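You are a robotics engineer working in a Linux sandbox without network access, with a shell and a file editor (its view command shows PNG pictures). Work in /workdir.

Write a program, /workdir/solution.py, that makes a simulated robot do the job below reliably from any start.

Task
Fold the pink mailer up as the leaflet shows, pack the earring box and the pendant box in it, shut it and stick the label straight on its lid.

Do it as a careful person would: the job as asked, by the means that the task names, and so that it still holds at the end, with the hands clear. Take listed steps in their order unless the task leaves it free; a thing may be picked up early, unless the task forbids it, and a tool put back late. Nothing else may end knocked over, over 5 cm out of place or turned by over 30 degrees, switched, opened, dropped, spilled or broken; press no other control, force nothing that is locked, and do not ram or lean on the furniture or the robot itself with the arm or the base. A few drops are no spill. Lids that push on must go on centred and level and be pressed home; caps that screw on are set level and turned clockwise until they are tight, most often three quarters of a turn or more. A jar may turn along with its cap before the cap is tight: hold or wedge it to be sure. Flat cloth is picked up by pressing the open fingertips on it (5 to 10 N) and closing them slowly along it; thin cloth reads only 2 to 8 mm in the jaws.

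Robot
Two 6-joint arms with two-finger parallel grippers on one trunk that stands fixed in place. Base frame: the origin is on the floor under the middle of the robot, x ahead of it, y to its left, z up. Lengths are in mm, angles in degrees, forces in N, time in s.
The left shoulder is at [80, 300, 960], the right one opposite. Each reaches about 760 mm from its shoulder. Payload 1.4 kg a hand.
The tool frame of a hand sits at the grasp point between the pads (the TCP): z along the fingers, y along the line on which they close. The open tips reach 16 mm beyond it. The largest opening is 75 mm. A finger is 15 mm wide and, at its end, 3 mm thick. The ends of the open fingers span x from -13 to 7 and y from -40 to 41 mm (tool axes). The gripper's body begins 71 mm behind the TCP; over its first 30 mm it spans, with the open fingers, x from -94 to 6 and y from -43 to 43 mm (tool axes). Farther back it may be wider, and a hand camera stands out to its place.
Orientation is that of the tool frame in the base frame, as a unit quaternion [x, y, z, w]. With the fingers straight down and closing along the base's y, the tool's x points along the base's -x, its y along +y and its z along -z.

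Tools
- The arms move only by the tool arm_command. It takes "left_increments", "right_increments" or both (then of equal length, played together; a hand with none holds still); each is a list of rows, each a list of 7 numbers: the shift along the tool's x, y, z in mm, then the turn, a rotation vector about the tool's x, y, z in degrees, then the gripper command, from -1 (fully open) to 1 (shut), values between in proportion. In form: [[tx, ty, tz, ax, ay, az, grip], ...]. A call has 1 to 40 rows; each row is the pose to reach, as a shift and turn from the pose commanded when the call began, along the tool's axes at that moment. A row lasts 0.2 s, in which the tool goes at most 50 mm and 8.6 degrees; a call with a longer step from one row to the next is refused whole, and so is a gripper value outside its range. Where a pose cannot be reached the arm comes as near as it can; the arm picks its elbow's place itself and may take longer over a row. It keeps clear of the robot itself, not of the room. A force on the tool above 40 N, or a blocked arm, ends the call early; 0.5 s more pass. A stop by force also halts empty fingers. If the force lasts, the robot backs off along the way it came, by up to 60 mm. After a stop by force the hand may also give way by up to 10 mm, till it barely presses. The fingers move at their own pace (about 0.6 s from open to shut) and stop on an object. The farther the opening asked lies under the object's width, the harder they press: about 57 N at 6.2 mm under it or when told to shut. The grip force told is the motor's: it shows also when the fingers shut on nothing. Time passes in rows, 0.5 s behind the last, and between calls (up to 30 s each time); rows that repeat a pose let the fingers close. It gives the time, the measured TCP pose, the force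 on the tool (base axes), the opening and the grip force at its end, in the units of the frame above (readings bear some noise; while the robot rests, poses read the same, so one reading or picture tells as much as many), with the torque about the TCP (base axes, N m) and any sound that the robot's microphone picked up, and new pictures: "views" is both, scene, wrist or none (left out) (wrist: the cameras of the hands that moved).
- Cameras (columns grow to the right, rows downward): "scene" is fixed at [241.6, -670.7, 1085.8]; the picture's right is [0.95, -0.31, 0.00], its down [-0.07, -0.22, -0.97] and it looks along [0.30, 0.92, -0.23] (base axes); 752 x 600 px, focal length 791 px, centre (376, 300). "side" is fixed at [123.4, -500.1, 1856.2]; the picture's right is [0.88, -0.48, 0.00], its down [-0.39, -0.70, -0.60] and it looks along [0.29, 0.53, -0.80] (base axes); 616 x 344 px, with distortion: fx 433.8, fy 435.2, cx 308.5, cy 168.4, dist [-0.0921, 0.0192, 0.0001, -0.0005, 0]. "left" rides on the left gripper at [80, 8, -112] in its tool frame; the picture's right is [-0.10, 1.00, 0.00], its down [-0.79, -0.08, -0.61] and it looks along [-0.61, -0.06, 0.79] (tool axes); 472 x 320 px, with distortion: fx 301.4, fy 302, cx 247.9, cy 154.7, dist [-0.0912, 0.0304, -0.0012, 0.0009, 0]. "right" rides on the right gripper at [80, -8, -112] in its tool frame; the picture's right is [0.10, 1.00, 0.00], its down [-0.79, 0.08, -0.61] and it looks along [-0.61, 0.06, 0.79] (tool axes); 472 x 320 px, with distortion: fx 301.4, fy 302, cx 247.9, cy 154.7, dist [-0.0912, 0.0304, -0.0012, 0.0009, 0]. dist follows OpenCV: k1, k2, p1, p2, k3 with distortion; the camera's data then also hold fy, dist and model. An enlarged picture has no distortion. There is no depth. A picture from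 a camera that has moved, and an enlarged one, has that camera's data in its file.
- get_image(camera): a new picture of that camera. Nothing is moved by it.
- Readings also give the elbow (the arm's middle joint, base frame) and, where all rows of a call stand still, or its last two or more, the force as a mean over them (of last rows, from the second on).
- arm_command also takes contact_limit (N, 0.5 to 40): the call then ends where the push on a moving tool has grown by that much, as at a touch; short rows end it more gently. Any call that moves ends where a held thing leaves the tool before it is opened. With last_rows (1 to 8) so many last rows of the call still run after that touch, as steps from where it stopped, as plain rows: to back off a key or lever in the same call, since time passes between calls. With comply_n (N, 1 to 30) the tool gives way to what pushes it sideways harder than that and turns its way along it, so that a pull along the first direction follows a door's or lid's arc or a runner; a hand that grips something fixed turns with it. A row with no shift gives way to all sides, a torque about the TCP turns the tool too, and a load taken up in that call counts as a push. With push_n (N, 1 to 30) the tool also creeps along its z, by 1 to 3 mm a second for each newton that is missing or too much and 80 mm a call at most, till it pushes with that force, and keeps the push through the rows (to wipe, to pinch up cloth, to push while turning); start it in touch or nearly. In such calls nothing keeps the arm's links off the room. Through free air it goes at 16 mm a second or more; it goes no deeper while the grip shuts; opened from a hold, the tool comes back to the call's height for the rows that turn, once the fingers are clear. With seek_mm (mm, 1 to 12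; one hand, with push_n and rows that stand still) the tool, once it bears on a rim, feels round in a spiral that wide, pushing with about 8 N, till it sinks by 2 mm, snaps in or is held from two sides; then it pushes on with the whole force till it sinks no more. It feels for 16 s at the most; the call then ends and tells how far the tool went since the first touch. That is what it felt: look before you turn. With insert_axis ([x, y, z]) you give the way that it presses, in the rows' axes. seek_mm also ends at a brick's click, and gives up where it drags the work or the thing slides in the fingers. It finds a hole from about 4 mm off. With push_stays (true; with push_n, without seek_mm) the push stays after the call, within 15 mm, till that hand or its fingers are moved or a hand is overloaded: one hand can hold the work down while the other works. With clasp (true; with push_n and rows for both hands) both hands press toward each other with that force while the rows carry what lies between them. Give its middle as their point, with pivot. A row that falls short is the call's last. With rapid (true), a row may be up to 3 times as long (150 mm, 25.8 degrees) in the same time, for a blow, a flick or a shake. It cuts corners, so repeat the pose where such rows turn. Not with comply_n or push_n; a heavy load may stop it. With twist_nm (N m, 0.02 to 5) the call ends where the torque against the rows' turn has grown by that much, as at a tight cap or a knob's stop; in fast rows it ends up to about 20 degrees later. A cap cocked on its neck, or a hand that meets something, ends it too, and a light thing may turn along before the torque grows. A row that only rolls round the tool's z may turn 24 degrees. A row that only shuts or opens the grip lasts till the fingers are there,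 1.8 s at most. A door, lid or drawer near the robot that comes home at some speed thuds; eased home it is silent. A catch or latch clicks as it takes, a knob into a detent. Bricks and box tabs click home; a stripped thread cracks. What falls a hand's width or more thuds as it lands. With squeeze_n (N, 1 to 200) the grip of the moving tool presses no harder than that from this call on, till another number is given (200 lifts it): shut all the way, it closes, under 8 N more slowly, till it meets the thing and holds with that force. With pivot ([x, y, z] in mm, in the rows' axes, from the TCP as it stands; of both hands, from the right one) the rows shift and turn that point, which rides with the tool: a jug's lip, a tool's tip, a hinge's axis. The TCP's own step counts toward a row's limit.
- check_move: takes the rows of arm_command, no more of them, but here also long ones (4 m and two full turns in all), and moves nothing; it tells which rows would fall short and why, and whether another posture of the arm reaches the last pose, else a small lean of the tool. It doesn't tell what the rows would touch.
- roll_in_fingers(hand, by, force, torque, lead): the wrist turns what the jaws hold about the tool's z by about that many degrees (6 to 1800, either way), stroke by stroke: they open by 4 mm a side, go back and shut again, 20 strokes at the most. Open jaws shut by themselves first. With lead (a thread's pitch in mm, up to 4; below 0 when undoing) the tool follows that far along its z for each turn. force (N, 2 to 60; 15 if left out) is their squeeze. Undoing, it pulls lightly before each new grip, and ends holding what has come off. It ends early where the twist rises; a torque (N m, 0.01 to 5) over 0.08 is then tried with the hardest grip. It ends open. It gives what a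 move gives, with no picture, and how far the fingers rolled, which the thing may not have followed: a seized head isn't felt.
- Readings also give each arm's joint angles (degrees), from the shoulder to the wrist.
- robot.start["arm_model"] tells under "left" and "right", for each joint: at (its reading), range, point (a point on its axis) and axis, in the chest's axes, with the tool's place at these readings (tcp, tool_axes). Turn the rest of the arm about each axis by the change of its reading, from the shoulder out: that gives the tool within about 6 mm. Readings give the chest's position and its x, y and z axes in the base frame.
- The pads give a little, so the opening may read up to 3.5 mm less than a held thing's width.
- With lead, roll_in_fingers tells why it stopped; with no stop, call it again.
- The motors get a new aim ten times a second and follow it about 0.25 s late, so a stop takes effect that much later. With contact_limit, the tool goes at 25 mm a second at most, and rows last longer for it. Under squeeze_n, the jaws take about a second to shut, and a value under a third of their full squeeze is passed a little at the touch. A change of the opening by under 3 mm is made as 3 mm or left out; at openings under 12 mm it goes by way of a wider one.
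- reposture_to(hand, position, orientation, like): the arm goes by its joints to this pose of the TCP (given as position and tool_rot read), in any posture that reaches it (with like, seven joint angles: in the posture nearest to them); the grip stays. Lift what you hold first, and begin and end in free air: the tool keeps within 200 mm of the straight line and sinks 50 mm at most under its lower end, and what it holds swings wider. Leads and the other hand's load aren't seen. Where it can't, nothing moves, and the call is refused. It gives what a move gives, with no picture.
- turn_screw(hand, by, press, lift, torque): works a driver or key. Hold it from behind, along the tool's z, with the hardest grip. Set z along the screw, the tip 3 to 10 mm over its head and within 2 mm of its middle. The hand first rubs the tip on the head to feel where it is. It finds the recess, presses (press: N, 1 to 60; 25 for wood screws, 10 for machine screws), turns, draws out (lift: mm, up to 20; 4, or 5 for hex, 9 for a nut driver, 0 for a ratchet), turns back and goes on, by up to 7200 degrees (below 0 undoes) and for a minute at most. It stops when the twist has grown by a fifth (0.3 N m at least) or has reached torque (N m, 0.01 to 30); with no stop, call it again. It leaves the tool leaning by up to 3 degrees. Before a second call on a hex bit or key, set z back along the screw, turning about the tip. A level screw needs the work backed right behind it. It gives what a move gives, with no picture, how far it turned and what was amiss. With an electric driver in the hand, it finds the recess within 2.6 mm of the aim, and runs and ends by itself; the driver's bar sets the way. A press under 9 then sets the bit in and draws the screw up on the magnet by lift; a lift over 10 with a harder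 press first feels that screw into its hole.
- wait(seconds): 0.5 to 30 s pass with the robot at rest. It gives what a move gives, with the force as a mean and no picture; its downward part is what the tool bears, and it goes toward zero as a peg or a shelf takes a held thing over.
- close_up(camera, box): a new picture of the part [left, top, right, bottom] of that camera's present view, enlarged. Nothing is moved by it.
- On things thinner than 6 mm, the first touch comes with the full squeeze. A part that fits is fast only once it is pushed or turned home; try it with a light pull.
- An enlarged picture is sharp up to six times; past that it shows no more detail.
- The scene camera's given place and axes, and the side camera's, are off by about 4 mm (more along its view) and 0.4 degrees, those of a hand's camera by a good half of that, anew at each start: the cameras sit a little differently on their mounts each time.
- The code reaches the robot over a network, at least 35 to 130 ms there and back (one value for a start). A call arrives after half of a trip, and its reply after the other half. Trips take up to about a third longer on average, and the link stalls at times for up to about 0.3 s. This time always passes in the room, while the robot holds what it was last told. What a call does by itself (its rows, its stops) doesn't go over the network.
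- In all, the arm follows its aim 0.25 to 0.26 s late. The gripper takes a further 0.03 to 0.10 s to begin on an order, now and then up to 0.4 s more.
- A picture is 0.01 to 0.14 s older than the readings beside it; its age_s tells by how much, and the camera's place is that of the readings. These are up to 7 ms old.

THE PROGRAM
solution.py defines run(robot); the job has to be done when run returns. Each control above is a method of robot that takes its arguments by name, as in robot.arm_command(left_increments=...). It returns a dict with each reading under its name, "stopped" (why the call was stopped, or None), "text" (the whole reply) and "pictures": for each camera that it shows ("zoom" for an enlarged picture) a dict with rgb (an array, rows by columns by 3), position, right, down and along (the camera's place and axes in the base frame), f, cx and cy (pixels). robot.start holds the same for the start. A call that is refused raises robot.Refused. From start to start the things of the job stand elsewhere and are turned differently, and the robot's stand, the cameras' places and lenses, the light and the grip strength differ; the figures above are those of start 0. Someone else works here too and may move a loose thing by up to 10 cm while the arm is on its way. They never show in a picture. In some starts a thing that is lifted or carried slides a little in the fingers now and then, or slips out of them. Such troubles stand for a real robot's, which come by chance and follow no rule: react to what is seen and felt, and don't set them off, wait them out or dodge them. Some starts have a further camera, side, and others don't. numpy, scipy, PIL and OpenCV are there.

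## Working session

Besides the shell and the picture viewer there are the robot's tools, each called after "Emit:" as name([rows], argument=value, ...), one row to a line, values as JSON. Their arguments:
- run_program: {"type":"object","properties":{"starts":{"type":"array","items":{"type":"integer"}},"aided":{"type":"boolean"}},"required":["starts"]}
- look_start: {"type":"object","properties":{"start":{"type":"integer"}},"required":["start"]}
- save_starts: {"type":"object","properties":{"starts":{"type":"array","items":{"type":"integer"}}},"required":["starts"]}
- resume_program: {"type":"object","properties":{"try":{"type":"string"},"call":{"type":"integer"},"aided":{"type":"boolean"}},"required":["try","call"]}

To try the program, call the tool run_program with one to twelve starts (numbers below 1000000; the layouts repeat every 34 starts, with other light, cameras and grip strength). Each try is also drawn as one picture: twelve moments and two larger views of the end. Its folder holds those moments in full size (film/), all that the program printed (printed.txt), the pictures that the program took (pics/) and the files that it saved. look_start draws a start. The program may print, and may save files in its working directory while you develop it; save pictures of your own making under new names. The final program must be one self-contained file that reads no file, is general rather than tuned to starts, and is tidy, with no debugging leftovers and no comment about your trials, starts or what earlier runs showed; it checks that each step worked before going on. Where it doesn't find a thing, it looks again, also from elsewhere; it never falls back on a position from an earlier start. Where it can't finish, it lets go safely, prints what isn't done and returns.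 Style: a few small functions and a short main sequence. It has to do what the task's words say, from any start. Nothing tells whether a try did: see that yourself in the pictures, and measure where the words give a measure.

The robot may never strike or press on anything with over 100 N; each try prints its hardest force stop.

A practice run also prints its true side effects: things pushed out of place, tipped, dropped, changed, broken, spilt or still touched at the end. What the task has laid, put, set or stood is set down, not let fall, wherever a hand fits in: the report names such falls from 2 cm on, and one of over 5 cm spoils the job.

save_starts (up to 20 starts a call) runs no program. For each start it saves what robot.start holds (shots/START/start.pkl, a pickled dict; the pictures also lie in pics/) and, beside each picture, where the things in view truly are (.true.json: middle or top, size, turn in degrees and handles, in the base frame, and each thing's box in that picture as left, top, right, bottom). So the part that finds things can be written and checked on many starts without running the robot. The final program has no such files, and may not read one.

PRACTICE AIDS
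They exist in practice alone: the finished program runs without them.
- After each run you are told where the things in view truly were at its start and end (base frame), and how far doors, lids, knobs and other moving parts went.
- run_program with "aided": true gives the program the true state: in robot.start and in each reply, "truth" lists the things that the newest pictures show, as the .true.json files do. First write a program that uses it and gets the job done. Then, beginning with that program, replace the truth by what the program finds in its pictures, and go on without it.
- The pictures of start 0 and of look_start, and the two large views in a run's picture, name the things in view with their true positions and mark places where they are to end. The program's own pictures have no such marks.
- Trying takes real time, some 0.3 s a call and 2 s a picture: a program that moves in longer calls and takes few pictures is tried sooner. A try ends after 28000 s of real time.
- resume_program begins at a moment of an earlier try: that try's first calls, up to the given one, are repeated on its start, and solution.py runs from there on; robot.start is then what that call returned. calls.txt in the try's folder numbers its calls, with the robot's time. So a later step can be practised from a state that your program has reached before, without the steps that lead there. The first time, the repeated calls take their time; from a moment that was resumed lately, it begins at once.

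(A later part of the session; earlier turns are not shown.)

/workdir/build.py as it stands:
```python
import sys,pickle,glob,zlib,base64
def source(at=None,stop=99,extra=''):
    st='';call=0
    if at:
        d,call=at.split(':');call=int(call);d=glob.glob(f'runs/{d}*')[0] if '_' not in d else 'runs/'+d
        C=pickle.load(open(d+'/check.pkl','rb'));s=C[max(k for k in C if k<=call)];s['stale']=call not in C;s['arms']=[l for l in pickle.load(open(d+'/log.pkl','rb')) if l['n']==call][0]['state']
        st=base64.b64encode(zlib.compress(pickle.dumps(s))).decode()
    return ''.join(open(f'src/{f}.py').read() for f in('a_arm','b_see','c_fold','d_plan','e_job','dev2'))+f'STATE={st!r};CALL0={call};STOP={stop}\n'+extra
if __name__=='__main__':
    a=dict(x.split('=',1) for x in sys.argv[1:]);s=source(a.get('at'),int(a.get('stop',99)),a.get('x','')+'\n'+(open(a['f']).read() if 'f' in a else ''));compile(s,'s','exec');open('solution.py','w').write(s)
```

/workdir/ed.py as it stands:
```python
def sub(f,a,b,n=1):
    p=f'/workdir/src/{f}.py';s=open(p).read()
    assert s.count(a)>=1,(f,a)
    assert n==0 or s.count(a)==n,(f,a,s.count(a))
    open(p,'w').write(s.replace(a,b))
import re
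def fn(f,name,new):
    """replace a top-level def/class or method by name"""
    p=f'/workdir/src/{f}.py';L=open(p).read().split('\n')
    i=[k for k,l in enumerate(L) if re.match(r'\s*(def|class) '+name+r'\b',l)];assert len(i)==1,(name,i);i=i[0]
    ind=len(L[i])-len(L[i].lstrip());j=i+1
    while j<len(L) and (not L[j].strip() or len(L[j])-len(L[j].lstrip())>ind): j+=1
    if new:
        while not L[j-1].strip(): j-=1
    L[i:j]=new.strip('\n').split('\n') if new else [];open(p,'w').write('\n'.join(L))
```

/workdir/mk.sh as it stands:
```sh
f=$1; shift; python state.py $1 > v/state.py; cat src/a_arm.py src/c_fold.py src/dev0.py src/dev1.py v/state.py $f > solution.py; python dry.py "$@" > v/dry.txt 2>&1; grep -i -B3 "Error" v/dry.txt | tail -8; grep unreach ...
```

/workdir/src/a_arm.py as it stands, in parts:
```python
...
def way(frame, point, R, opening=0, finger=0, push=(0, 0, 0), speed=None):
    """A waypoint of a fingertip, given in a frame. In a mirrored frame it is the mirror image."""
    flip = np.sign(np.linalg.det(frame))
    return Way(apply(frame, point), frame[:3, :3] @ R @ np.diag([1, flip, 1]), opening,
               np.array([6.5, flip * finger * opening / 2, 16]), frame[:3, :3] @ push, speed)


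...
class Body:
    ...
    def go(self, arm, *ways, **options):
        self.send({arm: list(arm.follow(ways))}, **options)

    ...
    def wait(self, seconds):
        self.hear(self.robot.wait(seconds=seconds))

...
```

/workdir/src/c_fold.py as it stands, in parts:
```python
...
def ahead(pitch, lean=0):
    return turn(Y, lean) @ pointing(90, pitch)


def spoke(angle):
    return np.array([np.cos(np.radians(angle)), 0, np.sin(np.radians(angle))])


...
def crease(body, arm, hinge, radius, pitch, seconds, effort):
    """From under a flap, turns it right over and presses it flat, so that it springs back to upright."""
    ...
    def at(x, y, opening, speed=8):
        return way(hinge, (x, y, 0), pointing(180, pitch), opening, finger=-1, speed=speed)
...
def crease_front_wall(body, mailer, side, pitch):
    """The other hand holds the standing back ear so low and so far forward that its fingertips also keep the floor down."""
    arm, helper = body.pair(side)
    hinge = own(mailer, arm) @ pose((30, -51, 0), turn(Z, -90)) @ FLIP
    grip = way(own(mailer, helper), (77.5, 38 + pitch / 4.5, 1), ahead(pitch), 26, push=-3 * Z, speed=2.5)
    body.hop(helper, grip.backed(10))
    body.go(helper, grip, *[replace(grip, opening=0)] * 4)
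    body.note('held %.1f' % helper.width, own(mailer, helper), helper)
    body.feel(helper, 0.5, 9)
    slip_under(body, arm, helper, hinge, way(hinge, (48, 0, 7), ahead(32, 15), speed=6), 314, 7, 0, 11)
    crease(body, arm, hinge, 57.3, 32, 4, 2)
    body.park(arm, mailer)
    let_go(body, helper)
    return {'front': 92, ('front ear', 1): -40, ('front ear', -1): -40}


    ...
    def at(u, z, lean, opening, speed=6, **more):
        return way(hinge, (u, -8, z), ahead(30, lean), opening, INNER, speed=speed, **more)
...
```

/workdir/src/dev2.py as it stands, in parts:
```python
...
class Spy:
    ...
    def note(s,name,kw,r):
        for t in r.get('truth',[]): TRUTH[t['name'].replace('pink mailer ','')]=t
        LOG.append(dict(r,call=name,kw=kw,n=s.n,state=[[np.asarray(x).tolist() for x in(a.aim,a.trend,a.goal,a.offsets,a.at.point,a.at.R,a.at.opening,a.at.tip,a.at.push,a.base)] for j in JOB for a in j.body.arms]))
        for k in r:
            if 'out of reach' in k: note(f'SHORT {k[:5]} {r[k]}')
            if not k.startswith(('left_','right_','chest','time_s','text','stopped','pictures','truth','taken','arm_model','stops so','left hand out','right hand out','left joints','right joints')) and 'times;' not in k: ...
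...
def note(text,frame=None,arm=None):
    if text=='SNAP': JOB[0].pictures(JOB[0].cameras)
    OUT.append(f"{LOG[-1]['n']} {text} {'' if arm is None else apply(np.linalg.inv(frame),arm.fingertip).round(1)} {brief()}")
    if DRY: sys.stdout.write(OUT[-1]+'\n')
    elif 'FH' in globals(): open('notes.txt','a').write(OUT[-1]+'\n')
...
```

```bash
cd /workdir && python ns.py 092 12 | sed -n 1,40p; python ns.py 092 10 | grep -A6 "front wall"; python ns.py 092 14 | grep -A6 "front wall"; python ns.py 092 21 | grep -A6 "front wall"
```

```text
== 092_start12 47 calibrated 0.97 | 49 fit pend 124 0 M511,-37,47 | 49 aside pendant box here 26.19 grasp 0.00 best 0.03 [625 320 -130] | 51 gripped [7.5 2.7 3.5] | 52 box 47.8 | 53 box 47.8 | 60 crease a back ear 0.00 [-1, 22, -1, -1, 25, 36, 42] | 64 edge [46.3 -0.1 -0.2] | 65 pried [36. -0.7 32.3] rBE41 | 69 flat [-37.9 -4. 5.6] rBE172 | rBE96 | 77 room here 56.34 best 0.00 of 1149 | 77 slide left [511. -36. 47.] [466. -36. -3.] | rBE90 M466,-35,-2 | 91 room here 55.30 best 0.00 of 1147 | 91 slide right [465. -35. -2.] [420. -5. -92.] | M419,-5,-92 | 107 stand the front wall up 0.03 [-1, 15] | 109 held 0.8 [76.1 39.5 2.9] | 113 under [53. -1. 3.8] F5 rBE95 rO4 M423,-7,-94 | 115 flat [-16.4 -11.3 -1.3] F92 rBE92 rO0 M434,-4,-99 | F60 M431,-4,-98 | F~82/60 | 125 room here 0.77 best 0.00 of 784 | 125 slide right [430. -4. -98.] [385. -4. -88.] | rBE89 M385,-4,-87 | F~120/60 | 138 fold a front ear in 0.00 [1] | 140 fold a front ear in: the left fingers stand 0.0 mm apart | F~116/59 rFE~48/1 | 149 fold a front ear in 0.00 [1] | 151 fold a front ear in: the left fingers stand 0.0 mm apart | F~117/59 rFE~90/1 | 160 fold a front ear in 0.00 [-1] | 162 fold a front ear in: the right fingers stand 0.0 mm apart | F~114/58 lFE~90/1 rFE~90/1 |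 171 crease the other back ear 0.00 [-1] | 173 crease the other back ear: the right fingers stand 0.0 mm apart | F57 | F~114/57 lFE~90/1 rFE~90/1 | 182 crease the other back ear 0.00 [-1] | 184 crease the other back ear: the right fingers stand 0.0 mm apart | F~113/57 lFE~90/1 rFE~90/1 | 193 crease the other back ear 0.00 [-1] | 195 crease the other back ear: the right fingers stand 0.0 mm apart | 195 GAVE UP crease the other back ear
== 092_start10 47 calibrated 0.96 | 49 fit pend 121 0 M483,-53,144 | 49 aside pendant box here 1.48 grasp 0.00 best 0.14 [600 260 -130] | 51 gripped [2. 1.7 -0.9] | 52 box 46.7 | 53 box 46.7 | 55 unreachable left [602. 259. 847.] [3. 64. 33. 67. 78. -35.] 1 | 57 fit earr 124 0 | 57 aside earring box here 1.36 grasp 0.00 best 0.08 [360 340 -30] | 59 gripped [-1.9 1.9 -0.1] | 60 box 48.4 | 61 box 48.4 | 68 crease a back ear 0.16 [1, 22, -1, -1, 25, 36, 42] | 72 edge [47.9 -0.6 1.2] | 73 pried [37.8 -0.2 32.5] lBE40 | 77 flat [-35.9 -2.4 6.4] lBE172 | lBE97 | 85 room here 55.96 best 0.00 of 768 | 85 slide right [483. -53. 144.] [453. 7. 184.] | lBE90 M451,5,-176 | 99 room here 53.87 best 0.00 of 759 | 99 slide left [452. 7. -176.] [392. 7. -91.] | M391,4,-91 | 115 stand the front wall up 0.03 [1, 15] | 117 held 0.6 [77.7 39.7 1.6] | 121 under [53.1 -0.9 4.1] F4 B5 lBE94 lO3 M395,5,-89 | 123 flat [-28.1 -5.1 7.6] F149 lFE-20 lO0 rFE-20 M404,2,-85 | F93 B-0 lFE-36 lBE91 rFE-36 M399,5,-89 | 133 fold a front ear in 0.00 [1] | 138 flat 4.9 F90 rFE172 M402,5,-89 | rFE91 | 147 fold a front ear in 0.00 [-1] | 152 flat 4.9 lFE172 | lFE91 | 161 crease the other back ear 0.00 [1] | 167 under [44. -0.8 3.] rBE19 M405,6,-89 | 169 flat [-34.5 -3.2 4.8] rBE172 | rBE96 | 179 stand the back wall up and roll a side wall 0.06 [-1] | 189 back up B85 rBE93 M403,8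,-86 | 193 under [114.6 -5.8 8.1] lO10 lT6 lI6 | 194 roll lO87 lT87 lI31 | 197 pinched 6.4 lO90 lT76 lI104 M400,10,-86 | 198 !! heard click lT89 lI92 | 199 seated 5.8 | 209 roll the other side wall 0.00 [1] | 215 under [111.6 -5.2 8.6] rO9 rT5 rI5 M398,13,-86 | 216 roll rO88 rT97 rI17 | 219 pinched 6.1 rBE89 rT76 rI105 M398,8,-86 | 220 !! heard click rT88 rI92 | 221 seated 5.8 | B89 | 231 pack the pendant box 0.00 [1] | 233 fit pend 129 0 | 235 gripped [2.1 0.5 -1.1] | 236 box 46.7 | 239 box 46.4 | 248 inside 0.70 black 0.00 | 249 pack the earring box 0.00 [-1] | 251 fit earr 116 0 | 253 gripped [-3.5 0.1 1.] | 254 box 48.4 | 257 box 48.4 | 261 astray: 8.8 | 262 now 8.0 | 267 inside 0.52 black 0.52 | 268 fold a lid wing 0.00 [1] | 274 flat 4.6 rW172 | rW91 M401,8,-86 | 283 fold a lid wing 0.00 [-1] | 289 flat 4.9 lW172 | lW91 M400,11,-86 | 298 fold the tuck flap 0.00 [-1] | 305 tuck bent B86 Lid-37 Tk101 | B90 Lid-2 Tk51 | 316 shut the lid 0.00 [-1] | 320 (6, 60) [1.8 2.6 32.3] Lid9 Tk54 | 321 (16, 76) [1.7 1.4 37.6] Lid15 Tk78 | 322 (20, 96) [3.5 0.3 44.6] Tk100 | 323 (23, 109) [3. 0.8 44.6] Tk115 | 325 (40, 111) [3.8 0.7 51.1] Lid23 Tk130 M389,9,-84 | 326 (55, 115) [4. 0.3 51.3] Lid36 | 327 (72, 114) [2. 1.1 37.3] Lid65 | 328 tucked Lid60 Tk106 M398,9,-85 | 329 stopped in row 9 (left hand): the held thing left the tool; the commanded pose is now the measured one Lid55 Tk172 M277,8,-88 | 330 shut Lid60 M278,11,-88 | 333 !! heard thud, thud Lid26 Tk96 M271,50,-90 | 334 !! heard thud M534,46,-90 | 338 fit pink 0 686 | 338 fit pink 0 257 | 351 fit pink 31 140 | 351 fit pink 0 7 | 351 shut the lid: the mailer is not clear to see | 360 fit pink 0 0 | 360 fit pink 0 0 | 373 fit pink 0 0 | 373 fit pink 0 0 | 373 shut the lid: the mailer is not clear to see | 382 fit pink 0 0 |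 382 fit pink 0 0 | 395 fit pink 0 0 | 395 fit pink 0 0 | 395 shut the lid: the mailer is not clear to see | 395 GAVE UP shut the lid
== 092_start14 47 calibrated 0.96 | M487,-29,-51 | 49 aside pendant box here 1.41 grasp 0.00 best 0.09 [365 360 -90] | 51 gripped [-0.8 -1.7 0.8] | 52 box 46.6 | 53 box 46.6 | 57 fit earr 124 0 | 57 aside earring box here 0.89 grasp 0.00 best 0.16 [365 440 -30] | 59 gripped [0.9 2.9 1.3] | 60 box 48.5 | 61 box 48.5 | 68 crease a back ear 0.00 [1, 42, 1, 1, 25, 36, 42] | 72 edge [47. 1.8 0.4] | 73 pried [35.8 1.2 33.1] rBE43 | 77 flat [-37.1 -2.9 5.5] rBE172 | rBE97 | 85 room here 1.49 best 0.00 of 1099 | 85 slide right [489. -30. -50.] [414. -0. -90.] | rBE90 M410,1,-90 | 99 stand the front wall up 0.03 [-1, 15] | 101 held 0.6 [77.2 39.6 2.4] | 105 under [53. -3.2 4.] F5 rBE96 rO5 M414,-1,-93 | 107 flat [-29.4 -5.2 9.] F150 lFE-25 rFE-25 rBE92 rO0 M422,3,-97 | F93 lFE-39 rFE-39 M419,2,-95 | 117 fold a front ear in 0.00 [1] | 122 flat 5.2 F90 rFE172 M422,2,-94 | rFE91 | 131 fold a front ear in 0.00 [-1] | 136 flat 4.8 lFE172 | lFE92 | 145 crease the other back ear 0.00 [-1] | 151 under [42.4 -0.3 4.] lBE11 M423,-2,-95 | 153 flat [-32.5 -3.8 4.9] lBE172 | lBE96 | 163 stand the back wall up and roll a side wall 0.03 [-1] | 173 back up B83 lBE90 M420,-2,-92 | 177 under [112.5 -11.4 5.4] B86 lO8 lT4 lI4 M418,-4,-95 | 178 roll lO88 lT100 lI13 | 181 pinched 6.1 lT76 lI105 M416,4,-94 | 182 !! heard click lT90 lI91 | 183 seated 5.9 lFE89 | 193 roll the other side wall 0.00 [1] | 199 under [111.7 -6.3 7.9] rO9 rT5 rI5 M418,7,-93 | 200 roll rO88 rT100 rI13 | 203 pinched 6.1 rT75 rI105 M418,4,-94 | 205 seated 6.1 rBE89 | 207 pinched 5.9 rT83 rI97 M418,1,-94 | 209 !! heard click rT89 rI92 | 209 seated 5.9 | B89 | 219 pack the pendant box 0.00 [1] | 223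 gripped [-0.3 -2.9 1.1] | 224 box 46.6 | 227 box 46.6 | 236 inside 0.73 black 0.00 | 237 pack the earring box 0.00 [-1] | 239 fit earr 102 0 | 241 gripped [-2.9 -0.9 1.2] | 242 box 48.5 | 245 box 48.5 | M421,2,-95 | 254 inside 0.60 black 0.60 | 255 fold a lid wing 0.00 [1] | 261 flat 5.5 rW172 M421,-1,-95 | rW91 | 270 fold a lid wing 0.00 [-1] | 276 flat 4.2 lW172 | lW91 M424,-2,-94 | 285 fold the tuck flap 0.00 [-1] | 292 tuck bent B86 Lid-35 Tk99 | B90 Lid-2 Tk49 | 303 shut the lid 0.00 [1] | 307 (6, 60) [-0.9 2.4 32.7] Lid10 Tk53 | 308 (16, 76) [-1.3 2.5 38.6] Lid15 Tk79 | 309 (20, 96) [-0.9 1.6 44.4] Tk101 | 310 (23, 109) [-1.1 0.4 45.5] Tk115 | 312 (40, 111) [1.5 2.1 49.6] Lid24 Tk130 M414,-1,-98 | 313 (55, 115) [1.6 0.9 48.5] Lid39 | 314 (72, 114) [-0.5 0.9 40.2] Lid62 Tk133 | 315 tucked Lid58 Tk111 M418,-1,-97 | 316 stopped in row 9 (right hand): the held thing left the tool; the commanded pose is now the measured one Lid22 Tk162 M425,15,-94 | 317 shut Lid28 M420,14,-90 | 322 astray: 5.8 Lid31 Tk92 M393,-26,-86 | 323 now 3.1 | 326 shut the lid: the pictures do not show it done | 335 shut the lid 0.00 [-1] | 339 (6, 60) [-9. 28.4 -10.3] M403,-13,-85 | 340 (16, 76) [-8.7 18.4 19.4] | 341 (20, 96) [-4.9 1.9 33.] | 342 (23, 109) [-5.8 1.6 32.9] Lid34 Tk102 M406,-13,-84 | 344 (40, 111) [-3.5 2.3 24.7] Lid53 rW88 | 345 (55, 115) [-1.6 1.6 21.1] Lid68 Tk95 M403,-12,-84 | 346 (72, 114) [-3.7 1.4 15.8] Lid83 Tk80 | 347 tucked | 348 shut Lid87 Tk66 | Lid52 Tk72 | 356 shut the lid: the pictures do not show it done | 365 shut the lid 0.00 [-1] | 369 (6, 60) [-20.8 33.6 -49.5] Lid55 rW95 M417,16,-82 | 370 (16, 76) [-18.5 27.2 -20.] | 371 (20, 96) [-15.8 12.1 -3.6] | 372 (23, 109) [-13.6 1.5 4.5] Tk75 | 374 (40, 111) [-12.8 3.2 18.2] Lid63 rW91 | 375 (55, 115) [-10.6 9.2 16.6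] Lid77 | 376 (72, 114) [-14.8 8.6 18.4] Lid84 | 377 tucked | 378 shut Lid87 Tk65 | Lid53 Tk72 M417,19,-83 | 386 shut the lid: the pictures do not show it done | 386 GAVE UP shut the lid
== 092_start21 47 calibrated 0.94 | 47 spot earring box 0.38 | M350,30,-65 | 52 crease a back ear 0.05 [1, 22, 1, 1, 25, 36, 42] | 56 edge [45.8 -1.4 0.2] | 57 pried [35.2 -0.9 31.7] rBE40 | 61 flat [-35.9 -5. 5.7] rBE172 | rBE96 | 69 room here 15.16 best 0.00 of 1025 | 69 slide left [352. 29. -65.] [382. 14. -90.] | rBE89 M381,13,-91 | 82 stand the front wall up 0.00 [-1, 15] | 84 held 0.7 [75.8 40. 2.6] | 88 under [54.4 -2.8 4.] F5 rBE96 rO5 rW3 M385,11,-93 | 90 flat [-40.3 1. 11.1] F161 lFE-61 rFE-61 rBE91 rO0 M390,13,-95 | F95 lFE-42 rFE-42 M387,12,-93 | 100 fold a front ear in 0.00 [1] | 105 flat 5.1 F90 rFE172 M390,13,-92 | rFE91 | 114 fold a front ear in 0.00 [-1] | 119 flat 5.1 lFE172 M393,13,-93 | lFE91 | 128 crease the other back ear 0.00 [-1] | 134 under [42.7 -0.5 4.3] lBE23 M396,12,-93 | 136 flat [-35.1 -7.2 3.7] lBE172 | lBE96 | F~98/91 | 146 room here 0.21 best 0.00 of 706 | 146 slide left [396. 12. -93.] [381. -3. -88.] | lBE89 M379,-5,-89 | 158 stand the back wall up and roll a side wall 0.06 [-1] | 168 back up B86 M381,-5,-86 | 172 under [112.1 -8.4 7.3] lO9 lT5 lI4 M381,-7,-89 | 173 roll lO89 lT100 lI13 | 176 pinched 6.0 lT77 lI103 M379,-1,-88 | 177 !! heard click lT88 lI92 | 178 seated 5.9 | 188 roll the other side wall 0.00 [1] | 194 under [111.8 -6.8 8.4] rO9 rT5 rI4 M378,2,-87 | 195 roll rO89 rT100 rI13 | 198 pinched 6.2 rT76 rI104 M376,-5,-88 | 200 seated 6.1 | 202 pinched 5.7 rT86 rI95 | 204 seated 5.7 | 206 !! heard click rT89 rI91 M377,-10,-88 | 206 pinched 5.9 | 208 seated 5.7 M375,-7,-88 | B89 rW-0 | 218 pack the pendant box 0.00 [1] | 222 gripped [-2.3 -0.5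 1.5] | 223 box 46.7 | 226 box 46.7 | 230 astray: 5.6 | 231 now 5.2 | 236 inside 0.66 black 0.00 | 237 pack the earring box 0.00 [-1] | 239 fit earr 121 0 | 241 gripped [-2.6 0.5 -1.3] | 242 box 48.6 | 245 box 48.6 | 249 astray: 6.3 | 250 now 6.3 | 255 inside 0.53 black 0.53 | 256 fold a lid wing 0.00 [1] | 262 flat 4.5 rW172 | rW93 M378,-5,-89 | 271 fold a lid wing 0.00 [-1] | 277 flat 4.5 lW172 | lW91 | 286 fold the tuck flap 0.00 [-1] | 293 tuck bent Lid-35 Tk100 | Lid-1 Tk50 | 304 shut the lid 0.00 [1] | 308 (6, 60) [-0.7 2.6 31.4] Lid10 Tk53 | 309 (16, 76) [-1.4 2.4 36.2] Lid16 Tk77 | 310 (20, 96) [1.4 2.1 45.2] Tk102 | 311 (23, 109) [0.9 2.1 45.9] Tk116 | 313 (40, 111) [0.8 2.4 42.7] Lid31 Tk124 | 314 (55, 115) [1.4 2.2 32.2] Lid56 Tk119 | 315 (72, 114) [2.1 1.2 22.8] Lid75 Tk115 | 316 tucked Tk100 | 317 shut Lid91 Tk88 | Lid~101/91 | 325 shut the lid: the pictures do not show it done | Lid~100/91 | 334 shut the lid 0.00 [-1] | 338 (6, 60) [0.2 -53.2 -117.8] | 339 (16, 76) [1.8 -34.7 -94.] | 340 (20, 96) [4.8 -30.3 -72.] | 341 (23, 109) [6.5 -30.1 -58.8] | 343 (40, 111) [9.5 -10. -34.7] | 344 (55, 115) [11.4 0. -12.5] | 345 (72, 114) [5.4 2.1 0.7] | 346 tucked | 347 shut | 355 stick the label on 0.00 [] | 361 peeled 0.4 | 362 fit labe 0 8 | 377 label seen True [0.5 -2. 1.1] | 377 label [1. -2.4 -0.] z798.0 | 377 DONE
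```

```bash
cd /workdir && python - <<'EOF'
from ed import *
fn('src/c_fold.py','crease','''def crease(body, arm, hinge, radius, pitch, seconds, effort, lean=0):
    """From under a flap, turns it right over and presses it flat, so that it springs back to upright. A finger that lags pushes harder."""
    extra = 0.5
    for angles in np.split(np.linspace(20, 160, 13), (5, 8, 10)):
        body.go(arm, *(way(hinge, radius * spoke(a) - 10 * spoke(max(a, 90)), ahead(pitch, max(lean, a / 8)), speed=4 + a / 40,
                           push=-np.clip(5 - a / 15, 0, 2.5) * spoke(a) + (extra + effort * a / 160) * spoke(a + 90)) for a in angles))
        extra += max(0, (arm.at.point - arm.fingertip) @ hinge[:3, :3] @ spoke(angles[-1] + 90) - 4) / 10
        body.note('arc %.0f %.1f' % (angles[-1], extra), hinge, arm)
    R = ahead(pitch, 20)
    body.go(arm, way(hinge, (14 - radius, 0, 4), R, push=-6 * Z, speed=3))
    body.note('flat', hinge, arm)
    body.wait(seconds)
    body.go(arm, *(way(hinge, (radius - 8) * spoke(a), R, speed=8) for a in (150, 120, 90)), way(hinge, (radius + 10) * spoke(65), R, speed=8))
''')
sub('src/c_fold.py',"way(hinge, (48, 0, 7), ahead(32, 15), speed=6), 314, 7, 0, 11)","way(hinge, (46, 0, 7), ahead(32, 24), speed=6), 314, 7, 0, 11)")
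sub('src/c_fold.py',"crease(body, arm, hinge, 57.3, 32, 4, 2)","crease(body, arm, hinge, 57.3, 32, 4, 2.4, 22)")
EOF
python build.py at=092_start23:99 stop=1 x="TRIES=1"
```

```text
Traceback (most recent call last):
  File "<stdin>", line 2, in <module>
  File "/workdir/ed.py", line 9, in fn
    p=f'/workdir/src/{f}.py';L=open(p).read().split('\n')
                               ~~~~^^^
FileNotFoundError: [Errno 2] No such file or directory: '/workdir/src/src/c_fold.py.py'
```

Emit:
resume_program(try="092_start23", call=99, aided=true)

```text
start 23: the program ran to its end; ended at 266 s after 18 calls; force stops 0; side effects: none; picture: runs/097_start23/film.png
truly, at the start (base frame, mm): pink mailer middle [297.0, -32.0, 741.0], turned -77.0 degrees; earring box middle [383.0, 261.0, 749.0], turned -177.0 degrees; pink mailer inside top [301.0, -31.0, 742.0], turned -77.0 degrees; pendant box middle [493.0, 202.0, 749.0], turned 30.0 degrees; label middle [532.0, -274.0, 802.0], turned -51.0 degrees; pink mailer right outer wall middle [322.0, -139.0, 741.0], turned to -0.0 degrees (shut 90.0, open 0.0); pink mailer right wall top middle [329.0, -169.0, 741.0], turned to -0.0 degrees (shut 90.0, open 0.0); pink mailer right front ear middle [244.0, -148.0, 741.0], turned to -0.0 degrees (shut 90.0, open 0.0); pink mailer right back ear middle [396.0, -112.0, 741.0], turned to 0.0 degrees (shut 90.0, open 0.0); pink mailer left back ear middle [350.0, 84.0, 741.0], turned to 0.0 degrees (shut 90.0, open 0.0); pink mailer right inner wall middle [336.0, -199.0, 741.0], turned to -0.0 degrees (shut 90.0, open 0.0); pink mailer left inner wall middle [257.0, 136.0, 741.0], turned to -0.0 degrees (shut 90.0, open 0.0); pink mailer left lid wing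 middle [431.0, 97.0, 741.0], turned to 0.0 degrees (shut 90.0, open 0.0); pink mailer left wall top middle [264.0, 106.0, 741.0], turned to -0.0 degrees (shut 90.0, open 0.0); pink mailer front wall middle [219.0, -50.0, 741.0], turned to 0.0 degrees (shut 90.0, open 0.0); pink mailer back wall middle [375.0, -13.0, 741.0], turned to -0.0 degrees (shut 90.0, open 0.0)
truly, at the end (base frame, mm): pink mailer middle [395.0, 15.0, 741.0], turned -119.0 degrees; earring box middle [302.0, 321.0, 749.0], turned 148.0 degrees; pink mailer inside top [398.0, 13.0, 742.0], turned -119.0 degrees; pendant box middle [564.0, 266.0, 749.0], turned 30.0 degrees; label middle [532.0, -274.0, 802.0], turned -51.0 degrees; pink mailer right inner wall middle [313.0, -136.0, 742.0], turned to 0.6 degrees (shut 90.0, open 0.0); daisy clay bead middle [335.0, 370.0, 748.0], turned -90.0 degrees; pink mailer right wall top middle [327.0, -109.0, 741.0], turned to 0.7 degrees (shut 90.0, open 0.0); pink mailer left front ear middle [375.0, 140.0, 748.0], turned to 0.4 degrees (shut 90.0, open 0.0); white clay bead middle [405.0, 370.0, 745.0], turned -90.0 degrees; pink mailer right outer wall middle [342.0, -82.0, 741.0], turned to 0.0 degrees (shut 90.0, open 0.0); pink mailer right back ear middle [427.0, -90.0, 763.0], turned to 94.6 degrees (shut 90.0, open 0.0); pink mailer right front ear middle [279.0, -37.0, 748.0], turned to 0.4 degrees (shut 90.0, open 0.0); black clay slug middle [335.0, -420.0, 747.0], turned -90.0 degrees; pink clay bead middle [405.0, 430.0, 746.0], turned -90.0 degrees; pink mailer right lid wing middle [490.0, -144.0, 741.0], turned to 1.2 degrees (shut 90.0, open 0.0)
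truly, parts that move: pink mailer right outer wall turns from 90 (shut) to 0 (open) degrees: -0 at the start, -0 to 2.6 on the way, 0 at the end; pink mailer right wall top turns from 90 (shut) to 0 (open) degrees: -0 at the start, -0 to 0.8 on the way, 0.7 at the end; pink mailer right front ear turns from 90 (shut) to 0 (open) degrees: -0 at the start, -0 to 0.4 on the way, 0.4 at the end; pink mailer right back ear turns from 90 (shut) to 0 (open) degrees: 0 at the start, 0 to 94.6 on the way, 94.6 at the end; pink mailer left back ear turns from 90 (shut) to 0 (open) degrees: 0 at the start, 0 to 0.4 on the way, 0.4 at the end; pink mailer right inner wall turns from 90 (shut) to 0 (open) degrees: -0 at the start, -0 to 0.6 on the way, 0.6 at the end; pink mailer left inner wall turns from 90 (shut) to 0 (open) degrees: -0 at the start, -0 to 0.1 on the way, 0.1 at the end; pink mailer left lid wing turns from 90 (shut) to 0 (open) degrees: 0 at the start, 0 to 0 on the way, 0 at the end
117 GAVE UP stand the front wall up
```

```bash
cd /workdir && cat ed.py && python - <<'EOF'
from ed import *
fn('c_fold','crease','''def crease(body, arm, hinge, radius, pitch, seconds, effort, lean=0):
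    """From under a flap, turns it right over and presses it flat, so that it springs back to upright. A finger that lags pushes harder."""
    extra = 0.5
    for angles in np.split(np.linspace(20, 160, 13), (5, 8, 10)):
        body.go(arm, *(way(hinge, radius * spoke(a) - 10 * spoke(max(a, 90)), ahead(pitch, max(lean, a / 8)), speed=4 + a / 40,
                           push=-np.clip(5 - a / 15, 0, 2.5) * spoke(a) + (extra + effort * a / 160) * spoke(a + 90)) for a in angles))
        extra += max(0, (arm.at.point - arm.fingertip) @ hinge[:3, :3] @ spoke(angles[-1] + 90) - 4) / 10
        body.note('arc %.0f %.1f' % (angles[-1], extra), hinge, arm)
    R = ahead(pitch, 20)
    body.go(arm, way(hinge, (14 - radius, 0, 4), R, push=-6 * Z, speed=3))
    body.note('flat', hinge, arm)
    body.wait(seconds)
    body.go(arm, *(way(hinge, (radius - 8) * spoke(a), R, speed=8) for a in (150, 120, 90)), way(hinge, (radius + 10) * spoke(65), R, speed=8))
''')
sub('c_fold',"way(hinge, (48, 0, 7), ahead(32, 15), speed=6), 314, 7, 0, 11)","way(hinge, (46, 0, 7), ahead(32, 24), speed=6), 314, 7, 0, 11)")
sub('c_fold',"crease(body, arm, hinge, 57.3, 32, 4, 2)","crease(body, arm, hinge, 57.3, 32, 4, 2.4, 22)")
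EOF
python build.py at=092_start23:99 stop=1 x="TRIES=1" && grep -n "lean=0\|2.4, 22" solution.py
```

```text
def sub(f,a,b,n=1):
    p=f'/workdir/src/{f}.py';s=open(p).read()
    assert s.count(a)>=1,(f,a)
    assert n==0 or s.count(a)==n,(f,a,s.count(a))
    open(p,'w').write(s.replace(a,b))
import re
def fn(f,name,new):
    """replace a top-level def/class or method by name"""
    p=f'/workdir/src/{f}.py';L=open(p).read().split('\n')
    i=[k for k,l in enumerate(L) if re.match(r'\s*(def|class) '+name+r'\b',l)];assert len(i)==1,(name,i);i=i[0]
    ind=len(L[i])-len(L[i].lstrip());j=i+1
    while j<len(L) and (not L[j].strip() or len(L[j])-len(L[j].lstrip())>ind): j+=1
    if new:
        while not L[j-1].strip(): j-=1
    L[i:j]=new.strip('\n').split('\n') if new else [];open(p,'w').write('\n'.join(L))
675:def ahead(pitch, lean=0):
728:def crease(body, arm, hinge, radius, pitch, seconds, effort, lean=0):
800:    crease(body, arm, hinge, 57.3, 32, 4, 2.4, 22)
```

Emit:
resume_program(try="092_start23", call=99, aided=true)

```text
start 23: the program ran to its end; ended at 332 s after 46 calls; force stops 0; side effects: none; picture: runs/098_start23/film.png
truly, at the start (base frame, mm): pink mailer middle [297.0, -32.0, 741.0], turned -77.0 degrees; earring box middle [383.0, 261.0, 749.0], turned -177.0 degrees; pink mailer inside top [301.0, -31.0, 742.0], turned -77.0 degrees; pendant box middle [493.0, 202.0, 749.0], turned 30.0 degrees; label middle [532.0, -274.0, 802.0], turned -51.0 degrees; pink mailer right outer wall middle [322.0, -139.0, 741.0], turned to -0.0 degrees (shut 90.0, open 0.0); pink mailer right wall top middle [329.0, -169.0, 741.0], turned to -0.0 degrees (shut 90.0, open 0.0); pink mailer right front ear middle [244.0,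 -148.0, 741.0], turned to -0.0 degrees (shut 90.0, open 0.0); pink mailer right back ear middle [396.0, -112.0, 741.0], turned to 0.0 degrees (shut 90.0, open 0.0); pink mailer left back ear middle [350.0, 84.0, 741.0], turned to 0.0 degrees (shut 90.0, open 0.0); pink mailer right inner wall middle [336.0, -199.0, 741.0], turned to -0.0 degrees (shut 90.0, open 0.0); pink mailer left inner wall middle [257.0, 136.0, 741.0], turned to -0.0 degrees (shut 90.0, open 0.0); pink mailer left lid wing middle [431.0, 97.0, 741.0], turned to 0.0 degrees (shut 90.0, open 0.0); pink mailer left wall top middle [264.0, 106.0, 741.0], turned to -0.0 degrees (shut 90.0, open 0.0); pink mailer front wall middle [219.0, -50.0, 741.0], turned to 0.0 degrees (shut 90.0, open 0.0); pink mailer back wall middle [375.0, -13.0, 741.0], turned to -0.0 degrees (shut 90.0, open 0.0)
truly, at the end (base frame, mm): pink mailer middle [413.0, -23.0, 741.0], turned -125.0 degrees; earring box middle [302.0, 321.0, 749.0], turned 148.0 degrees; pink mailer inside top [416.0, -25.0, 742.0], turned -125.0 degrees; pendant box middle [564.0, 266.0, 749.0], turned 30.0 degrees; label middle [532.0, -274.0, 802.0], turned -51.0 degrees; pink mailer right inner wall middle [314.0, -164.0, 742.0], turned to 0.6 degrees (shut 90.0, open 0.0); pink mailer left front ear middle [415.0, 91.0, 769.0], turned to -41.1 degrees (shut 90.0, open 0.0); pink mailer right wall top middle [332.0, -139.0, 741.0], turned to 0.8 degrees (shut 90.0, open 0.0); black clay slug middle [335.0, -420.0, 747.0], turned -90.0 degrees; daisy clay bead middle [335.0, 370.0, 748.0], turned -90.0 degrees; pink mailer right back ear middle [432.0, -132.0, 763.0], turned to 90.3 degrees (shut 90.0, open 0.0); pink mailer right outer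 wall middle [350.0, -113.0, 741.0], turned to 0.1 degrees (shut 90.0, open 0.0); purple clay slug middle [405.0, -425.0, 747.0], turned -90.0 degrees; white clay bead middle [405.0, 370.0, 745.0], turned -90.0 degrees; pink mailer right front ear middle [306.0, -64.0, 769.0], turned to -41.0 degrees (shut 90.0, open 0.0); pink mailer right lid wing middle [490.0, -192.0, 741.0], turned to 1.3 degrees (shut 90.0, open 0.0)
truly, parts that move: pink mailer right outer wall turns from 90 (shut) to 0 (open) degrees: -0 at the start, -0 to 3.7 on the way, 0.1 at the end; pink mailer right wall top turns from 90 (shut) to 0 (open) degrees: -0 at the start, -0 to 0.8 on the way, 0.8 at the end; pink mailer right front ear turns from 90 (shut) to 0 (open) degrees: -0 at the start, -76.1 to 1 on the way, -41 at the end; pink mailer right back ear turns from 90 (shut) to 0 (open) degrees: 0 at the start, 0 to 95.2 on the way, 90.3 at the end; pink mailer left back ear turns from 90 (shut) to 0 (open) degrees: 0 at the start, 0 to 0.7 on the way, 0.6 at the end; pink mailer right inner wall turns from 90 (shut) to 0 (open) degrees: -0 at the start, -0 to 0.7 on the way, 0.6 at the end; pink mailer left inner wall turns from 90 (shut) to 0 (open) degrees: -0 at the start, -0 to 0.1 on the way, 0.1 at the end; pink mailer left lid wing turns from 90 (shut) to 0 (open) degrees: 0 at the start, 0 to 0 on the way, 0 at the end
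145 DONE
```

```bash
cd /workdir && cat runs/098*/notes.txt
```

```text
99 go  rBE89
99 room here 0.46 best 0.00 of 813  M370,10,-112
99 slide left [ 370.   10. -112.] [ 385.  -35. -112.]  
112 fit pink 497 9  M386,-33,-112
112 err [ 0.   0.7 -0.6]   
112 room here 0.21 best 0.00 of 795  
112 slide left [ 386.  -34. -113.] [ 401.  -34. -123.]  
124 fit pink 471 8  M400,-31,-122
124 err [-0.1  0.8 -0.8]   
124 stand the front wall up 0.00 [-1, 15]  
126 held 0.9 [77.7 40.5  3.1] 
130 under [51.4 -0.8  2.4] F5 rBE95 rO4 M402,-35,-124
131 arc 67 1.2 [32.  -2.2 37. ] F44
132 arc 102 1.2 [-12.8  -2.9  47.7] F97 rBE92 rO1 M405,-35,-125
133 arc 125 1.2 [-28.9  -2.2  39.3] F120
134 arc 160 1.5 [-45.3  -1.5  24.1] F148 lFE-18 rFE-18
135 flat [-49.4  -0.4  13.6] F162 lFE-68 rFE-68
145 fit pink 502 0  F94 lFE-41 rFE-41 M410,-27,-125
145 err [ 0.9  0.3 -0.4]   
145 DONE  
```

```bash
cd /workdir && python build.py x="TRIES=3"
```

```text
(no output)
```

Emit:
run_program(starts=[25,26,27,28,30,31,32,33,12,14,22,18], aided=true)

```text
start 25: the program ran to its end; ended at 955 s after 365 calls; force stops 0; side effects: none; picture: runs/099_start25/film.png
truly, at the start (base frame, mm): pink mailer middle [483.0, 71.0, 741.0], turned -99.0 degrees; earring box middle [491.0, 302.0, 750.0], turned -65.0 degrees; pink mailer inside top [487.0, 71.0, 742.0], turned -99.0 degrees; pendant box middle [603.0, 193.0, 750.0], turned -32.0 degrees; label middle [470.0, -285.0, 802.0], turned -112.0 degrees; pink mailer right front ear middle [391.0, -16.0, 741.0], turned to -0.0 degrees (shut 90.0, open 0.0); pink mailer right inner wall middle [457.0, -99.0, 741.0], turned to -0.0 degrees (shut 90.0, open 0.0); pink mailer right wall top middle [462.0, -68.0, 741.0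], turned to -0.0 degrees (shut 90.0, open 0.0); pink mailer right outer wall middle [466.0, -37.0, 741.0], turned to -0.0 degrees (shut 90.0, open 0.0); pink mailer left front ear middle [421.0, 183.0, 741.0], turned to -0.0 degrees (shut 90.0, open 0.0); pink mailer front wall middle [405.0, 84.0, 741.0], turned to 0.0 degrees (shut 90.0, open 0.0); pink mailer left wall top middle [505.0, 211.0, 741.0], turned to -0.0 degrees (shut 90.0, open 0.0); pink mailer left outer wall middle [500.0, 180.0, 741.0], turned to -0.0 degrees (shut 90.0, open 0.0); pink mailer left inner wall middle [510.0, 241.0, 741.0], turned to -0.0 degrees (shut 90.0, open 0.0); pink mailer right back ear middle [545.0, -40.0, 741.0], turned to 0.0 degrees (shut 90.0, open 0.0); daisy clay bead middle [485.0, 370.0, 748.0], turned -90.0 degrees
truly, at the end (base frame, mm): pink mailer middle [430.0, 22.0, 741.0], turned -104.0 degrees; earring box middle [435.0, 56.0, 751.0], turned -14.0 degrees; pink mailer inside top [433.0, 21.0, 742.0], turned -104.0 degrees; pendant box middle [419.0, -7.0, 751.0], turned -105.0 degrees; label middle [424.0, 0.0, 798.0], turned -104.0 degrees; pink mailer right wall top middle [410.0, -54.0, 799.0], turned to 89.3 degrees (shut 90.0, open 0.0); label stand middle [472.0, -286.0, 771.0], turned -112.0 degrees; pink mailer right outer wall middle [409.0, -56.0, 770.0], turned to 89.5 degrees (shut 90.0, open 0.0); pink mailer right front ear middle [382.0, -47.0, 769.0], turned to 89.4 degrees (shut 90.0, open 0.0); pink mailer left wall top middle [449.0, 98.0, 799.0], turned to 88.8 degrees (shut 90.0, open 0.0); pink mailer left front ear middle [421.0, 106.0, 769.0], turned to 89.4 degrees (shut 90.0, open 0.0); pink mailer right inner wall middle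 [411.0, -51.0, 771.0], turned to 89.9 degrees (shut 90.0, open 0.0); pink mailer right lid wing middle [412.0, -48.0, 775.0], turned to 90.7 degrees (shut 90.0, open 0.0); pink mailer right back ear middle [437.0, -61.0, 768.0], turned to 89.5 degrees (shut 90.0, open 0.0); daisy clay bead middle [485.0, 370.0, 748.0], turned -90.0 degrees; pink mailer left outer wall middle [450.0, 101.0, 770.0], turned to 89.5 degrees (shut 90.0, open 0.0)
truly, parts that move: pink mailer right front ear turns from 90 (shut) to 0 (open) degrees: -0 at the start, -78.3 to 172.1 on the way, 89.4 at the end; pink mailer right inner wall turns from 90 (shut) to 0 (open) degrees: -0 at the start, -0 to 102.8 on the way, 89.9 at the end; pink mailer right wall top turns from 90 (shut) to 0 (open) degrees: -0 at the start, -0 to 101.6 on the way, 89.3 at the end; pink mailer right outer wall turns from 90 (shut) to 0 (open) degrees: -0 at the start, -0.8 to 90.4 on the way, 89.5 at the end; pink mailer left front ear turns from 90 (shut) to 0 (open) degrees: -0 at the start, -78.3 to 172.1 on the way, 89.4 at the end; pink mailer front wall turns from 90 (shut) to 0 (open) degrees: 0 at the start, 0 to 163.9 on the way, 89.4 at the end; pink mailer left wall top turns from 90 (shut) to 0 (open) degrees: -0 at the start, -0 to 100.4 on the way, 88.8 at the end; pink mailer left outer wall turns from 90 (shut) to 0 (open) degrees: -0 at the start, -0 to 89.7 on the way, 89.5 at the end
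365 DONE

start 26: the program ran to its end; ended at 896 s after 352 calls; force stops 0; side effects: none; picture: runs/099_start26/film.png
truly, at the start (base frame, mm): pink mailer middle [485.0, -81.0, 741.0], turned -76.0 degrees; earring box middle [471.0, 241.0, 749.0], turned -131.0 degrees; pink mailer inside top [489.0, -80.0, 742.0], turned -76.0 degrees; pendant box middle [616.0, 203.0, 749.0], turned -37.0 degrees; label middle [456.0, -356.0, 802.0], turned -87.0 degrees; pink mailer front wall middle [407.0, -100.0, 741.0], turned to 0.0 degrees (shut 90.0, open 0.0); pink mailer right front ear middle [432.0, -197.0, 741.0], turned to -0.0 degrees (shut 90.0, open 0.0); pink mailer left front ear middle [385.0, -1.0, 741.0], turned to -0.0 degrees (shut 90.0, open 0.0); pen finial middle [475.0, 450.0, 747.0], turned -90.0 degrees; pink mailer right outer wall middle [511.0, -188.0, 741.0], turned to -0.0 degrees (shut 90.0, open 0.0); pink mailer left outer wall middle [459.0, 26.0, 741.0], turned to -0.0 degrees (shut 90.0, open 0.0); brass spacer bead middle [475.0, 540.0, 744.0], turned -90.0 degrees; brass spacer bead middle [485.0, 380.0, 744.0], turned -90.0 degrees; pink mailer right wall top middle [518.0, -218.0, 741.0], turned to -0.0 degrees (shut 90.0, open 0.0); pink mailer left wall top middle [451.0, 57.0, 741.0], turned to -0.0 degrees (shut 90.0, open 0.0); pink mailer right inner wall middle [525.0, -248.0, 741.0], turned to -0.0 degrees (shut 90.0, open 0.0)
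truly, at the end (base frame, mm): pink mailer middle [427.0, -12.0, 741.0], turned -78.0 degrees; earring box middle [420.0, 24.0, 751.0], turned -78.0 degrees; pink mailer inside top [431.0, -11.0, 742.0], turned -78.0 degrees; pendant box middle [435.0, -40.0, 751.0], turned -79.0 degrees; label middle [432.0, -32.0, 798.0], turned -77.0 degrees; pink mailer left wall top middle [411.0, 65.0, 799.0], turned to 89.5 degrees (shut 90.0, open 0.0); label stand middle [458.0, -356.0, 771.0], turned -87.0 degrees; pink mailer right wall top middle [443.0, -89.0, 799.0], turned to 89.2 degrees (shut 90.0, open 0.0); pink mailer right front ear middle [415.0, -95.0, 769.0], turned to 89.4 degrees (shut 90.0, open 0.0); pink mailer left outer wall middle [410.0, 68.0, 770.0], turned to 89.5 degrees (shut 90.0, open 0.0); pink mailer left front ear middle [382.0, 59.0, 769.0], turned to 89.4 degrees (shut 90.0, open 0.0); pink mailer left inner wall middle [411.0, 63.0, 771.0], turned to 89.8 degrees (shut 90.0, open 0.0); pink mailer left lid wing middle [412.0, 59.0, 775.0], turned to 90.7 degrees (shut 90.0, open 0.0); daisy clay bead middle [485.0, 320.0, 748.0], turned -90.0 degrees; pink mailer left back ear middle [438.0, 71.0, 768.0], turned to 89.5 degrees (shut 90.0, open 0.0); pink mailer right outer wall middle [444.0, -91.0, 770.0], turned to 89.5 degrees (shut 90.0, open 0.0)
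truly, parts that move: pink mailer front wall turns from 90 (shut) to 0 (open) degrees: 0 at the start, 0 to 164.4 on the way, 89.4 at the end; pink mailer right front ear turns from 90 (shut) to 0 (open) degrees: -0 at the start, -74.8 to 172.1 on the way, 89.4 at the end; pink mailer left front ear turns from 90 (shut) to 0 (open) degrees: -0 at the start, -74.8 to 172.1 on the way, 89.4 at the end; pink mailer right outer wall turns from 90 (shut) to 0 (open) degrees: -0 at the start, -0.2 to 89.7 on the way, 89.5 at the end; pink mailer left outer wall turns from 90 (shut) to 0 (open) degrees: -0 at the start, -0.5 to 90.4 on the way, 89.5 at the end; pink mailer right wall top turns from 90 (shut) to 0 (open) degrees: -0 at the start, -0 to 100.7 on the way, 89.2 at the end; pink mailer left wall top turns from 90 (shut) to 0 (open) degrees: -0 at the start, -0 to 100.8 on the way, 89.5 at the end; pink mailer right inner wall turns from 90 (shut) to 0 (open) degrees: -0 at the start, -0 to 104.1 on the way, 90.1 at the end
352 DONE

start 27: the program ran to its end; ended at 916 s after 354 calls; force stops 0; side effects: none; picture: runs/099_start27/film.png
truly, at the start (base frame, mm): pink mailer middle [403.0, 132.0, 741.0], turned -57.0 degrees; earring box middle [505.0, 365.0, 749.0], turned -135.0 degrees; pink mailer inside top [406.0, 134.0, 742.0], turned -57.0 degrees; pendant box middle [631.0, 223.0, 751.0], turned -27.0 degrees; label middle [577.0, -230.0, 802.0], turned -109.0 degrees; pink mailer left wall top middle [327.0, 251.0, 741.0], turned to -0.0 degrees (shut 90.0, open 0.0); pink mailer left inner wall middle [310.0, 277.0, 741.0], turned to -0.0 degrees (shut 90.0, open 0.0); pink mailer left outer wall middle [343.0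, 225.0, 741.0], turned to -0.0 degrees (shut 90.0, open 0.0); pink mailer left front ear middle [283.0, 174.0, 741.0], turned to -0.0 degrees (shut 90.0, open 0.0); pink mailer right front ear middle [391.0, 5.0, 741.0], turned to -0.0 degrees (shut 90.0, open 0.0); pink mailer front wall middle [336.0, 89.0, 741.0], turned to 0.0 degrees (shut 90.0, open 0.0); pink mailer left back ear middle [414.0, 259.0, 741.0], turned to 0.0 degrees (shut 90.0, open 0.0); pink mailer back wall middle [470.0, 175.0, 741.0], turned to -0.0 degrees (shut 90.0, open 0.0); pink mailer right outer wall middle [462.0, 39.0, 741.0], turned to 0.0 degrees (shut 90.0, open 0.0); pink mailer left lid wing middle [487.0, 297.0, 741.0], turned to 0.0 degrees (shut 90.0, open 0.0); pink mailer right wall top middle [479.0, 13.0, 741.0], turned to -0.0 degrees (shut 90.0, open 0.0)
truly, at the end (base frame, mm): pink mailer middle [380.0, 27.0, 741.0], turned -82.0 degrees; earring box middle [373.0, 65.0, 751.0], turned -82.0 degrees; pink mailer inside top [384.0, 28.0, 742.0], turned -82.0 degrees; pendant box middle [386.0, -4.0, 751.0], turned -85.0 degrees; label middle [405.0, 4.0, 799.0], turned -80.0 degrees; pink mailer left wall top middle [368.0, 105.0, 799.0], turned to 88.9 degrees (shut 90.0, open 0.0); pink mailer right wall top middle [391.0, -51.0, 799.0], turned to 89.8 degrees (shut 90.0, open 0.0); pink mailer left front ear middle [340.0, 101.0, 769.0], turned to 89.4 degrees (shut 90.0, open 0.0); pink mailer left outer wall middle [368.0, 107.0, 770.0], turned to 89.5 degrees (shut 90.0, open 0.0); pink mailer right front ear middle [362.0, -55.0, 769.0], turned to 89.4 degrees (shut 90.0, open 0.0); pink mailer left inner wall middle [369.0, 102.0, 771.0], turned to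 90.4 degrees (shut 90.0, open 0.0); pink mailer left lid wing middle [369.0, 99.0, 775.0], turned to 90.7 degrees (shut 90.0, open 0.0); pink mailer right outer wall middle [391.0, -53.0, 770.0], turned to 89.5 degrees (shut 90.0, open 0.0); pink mailer left back ear middle [396.0, 109.0, 768.0], turned to 89.5 degrees (shut 90.0, open 0.0); pink mailer right lid wing middle [390.0, -45.0, 775.0], turned to 89.0 degrees (shut 90.0, open 0.0); pink mailer right inner wall middle [390.0, -48.0, 771.0], turned to 89.5 degrees (shut 90.0, open 0.0)
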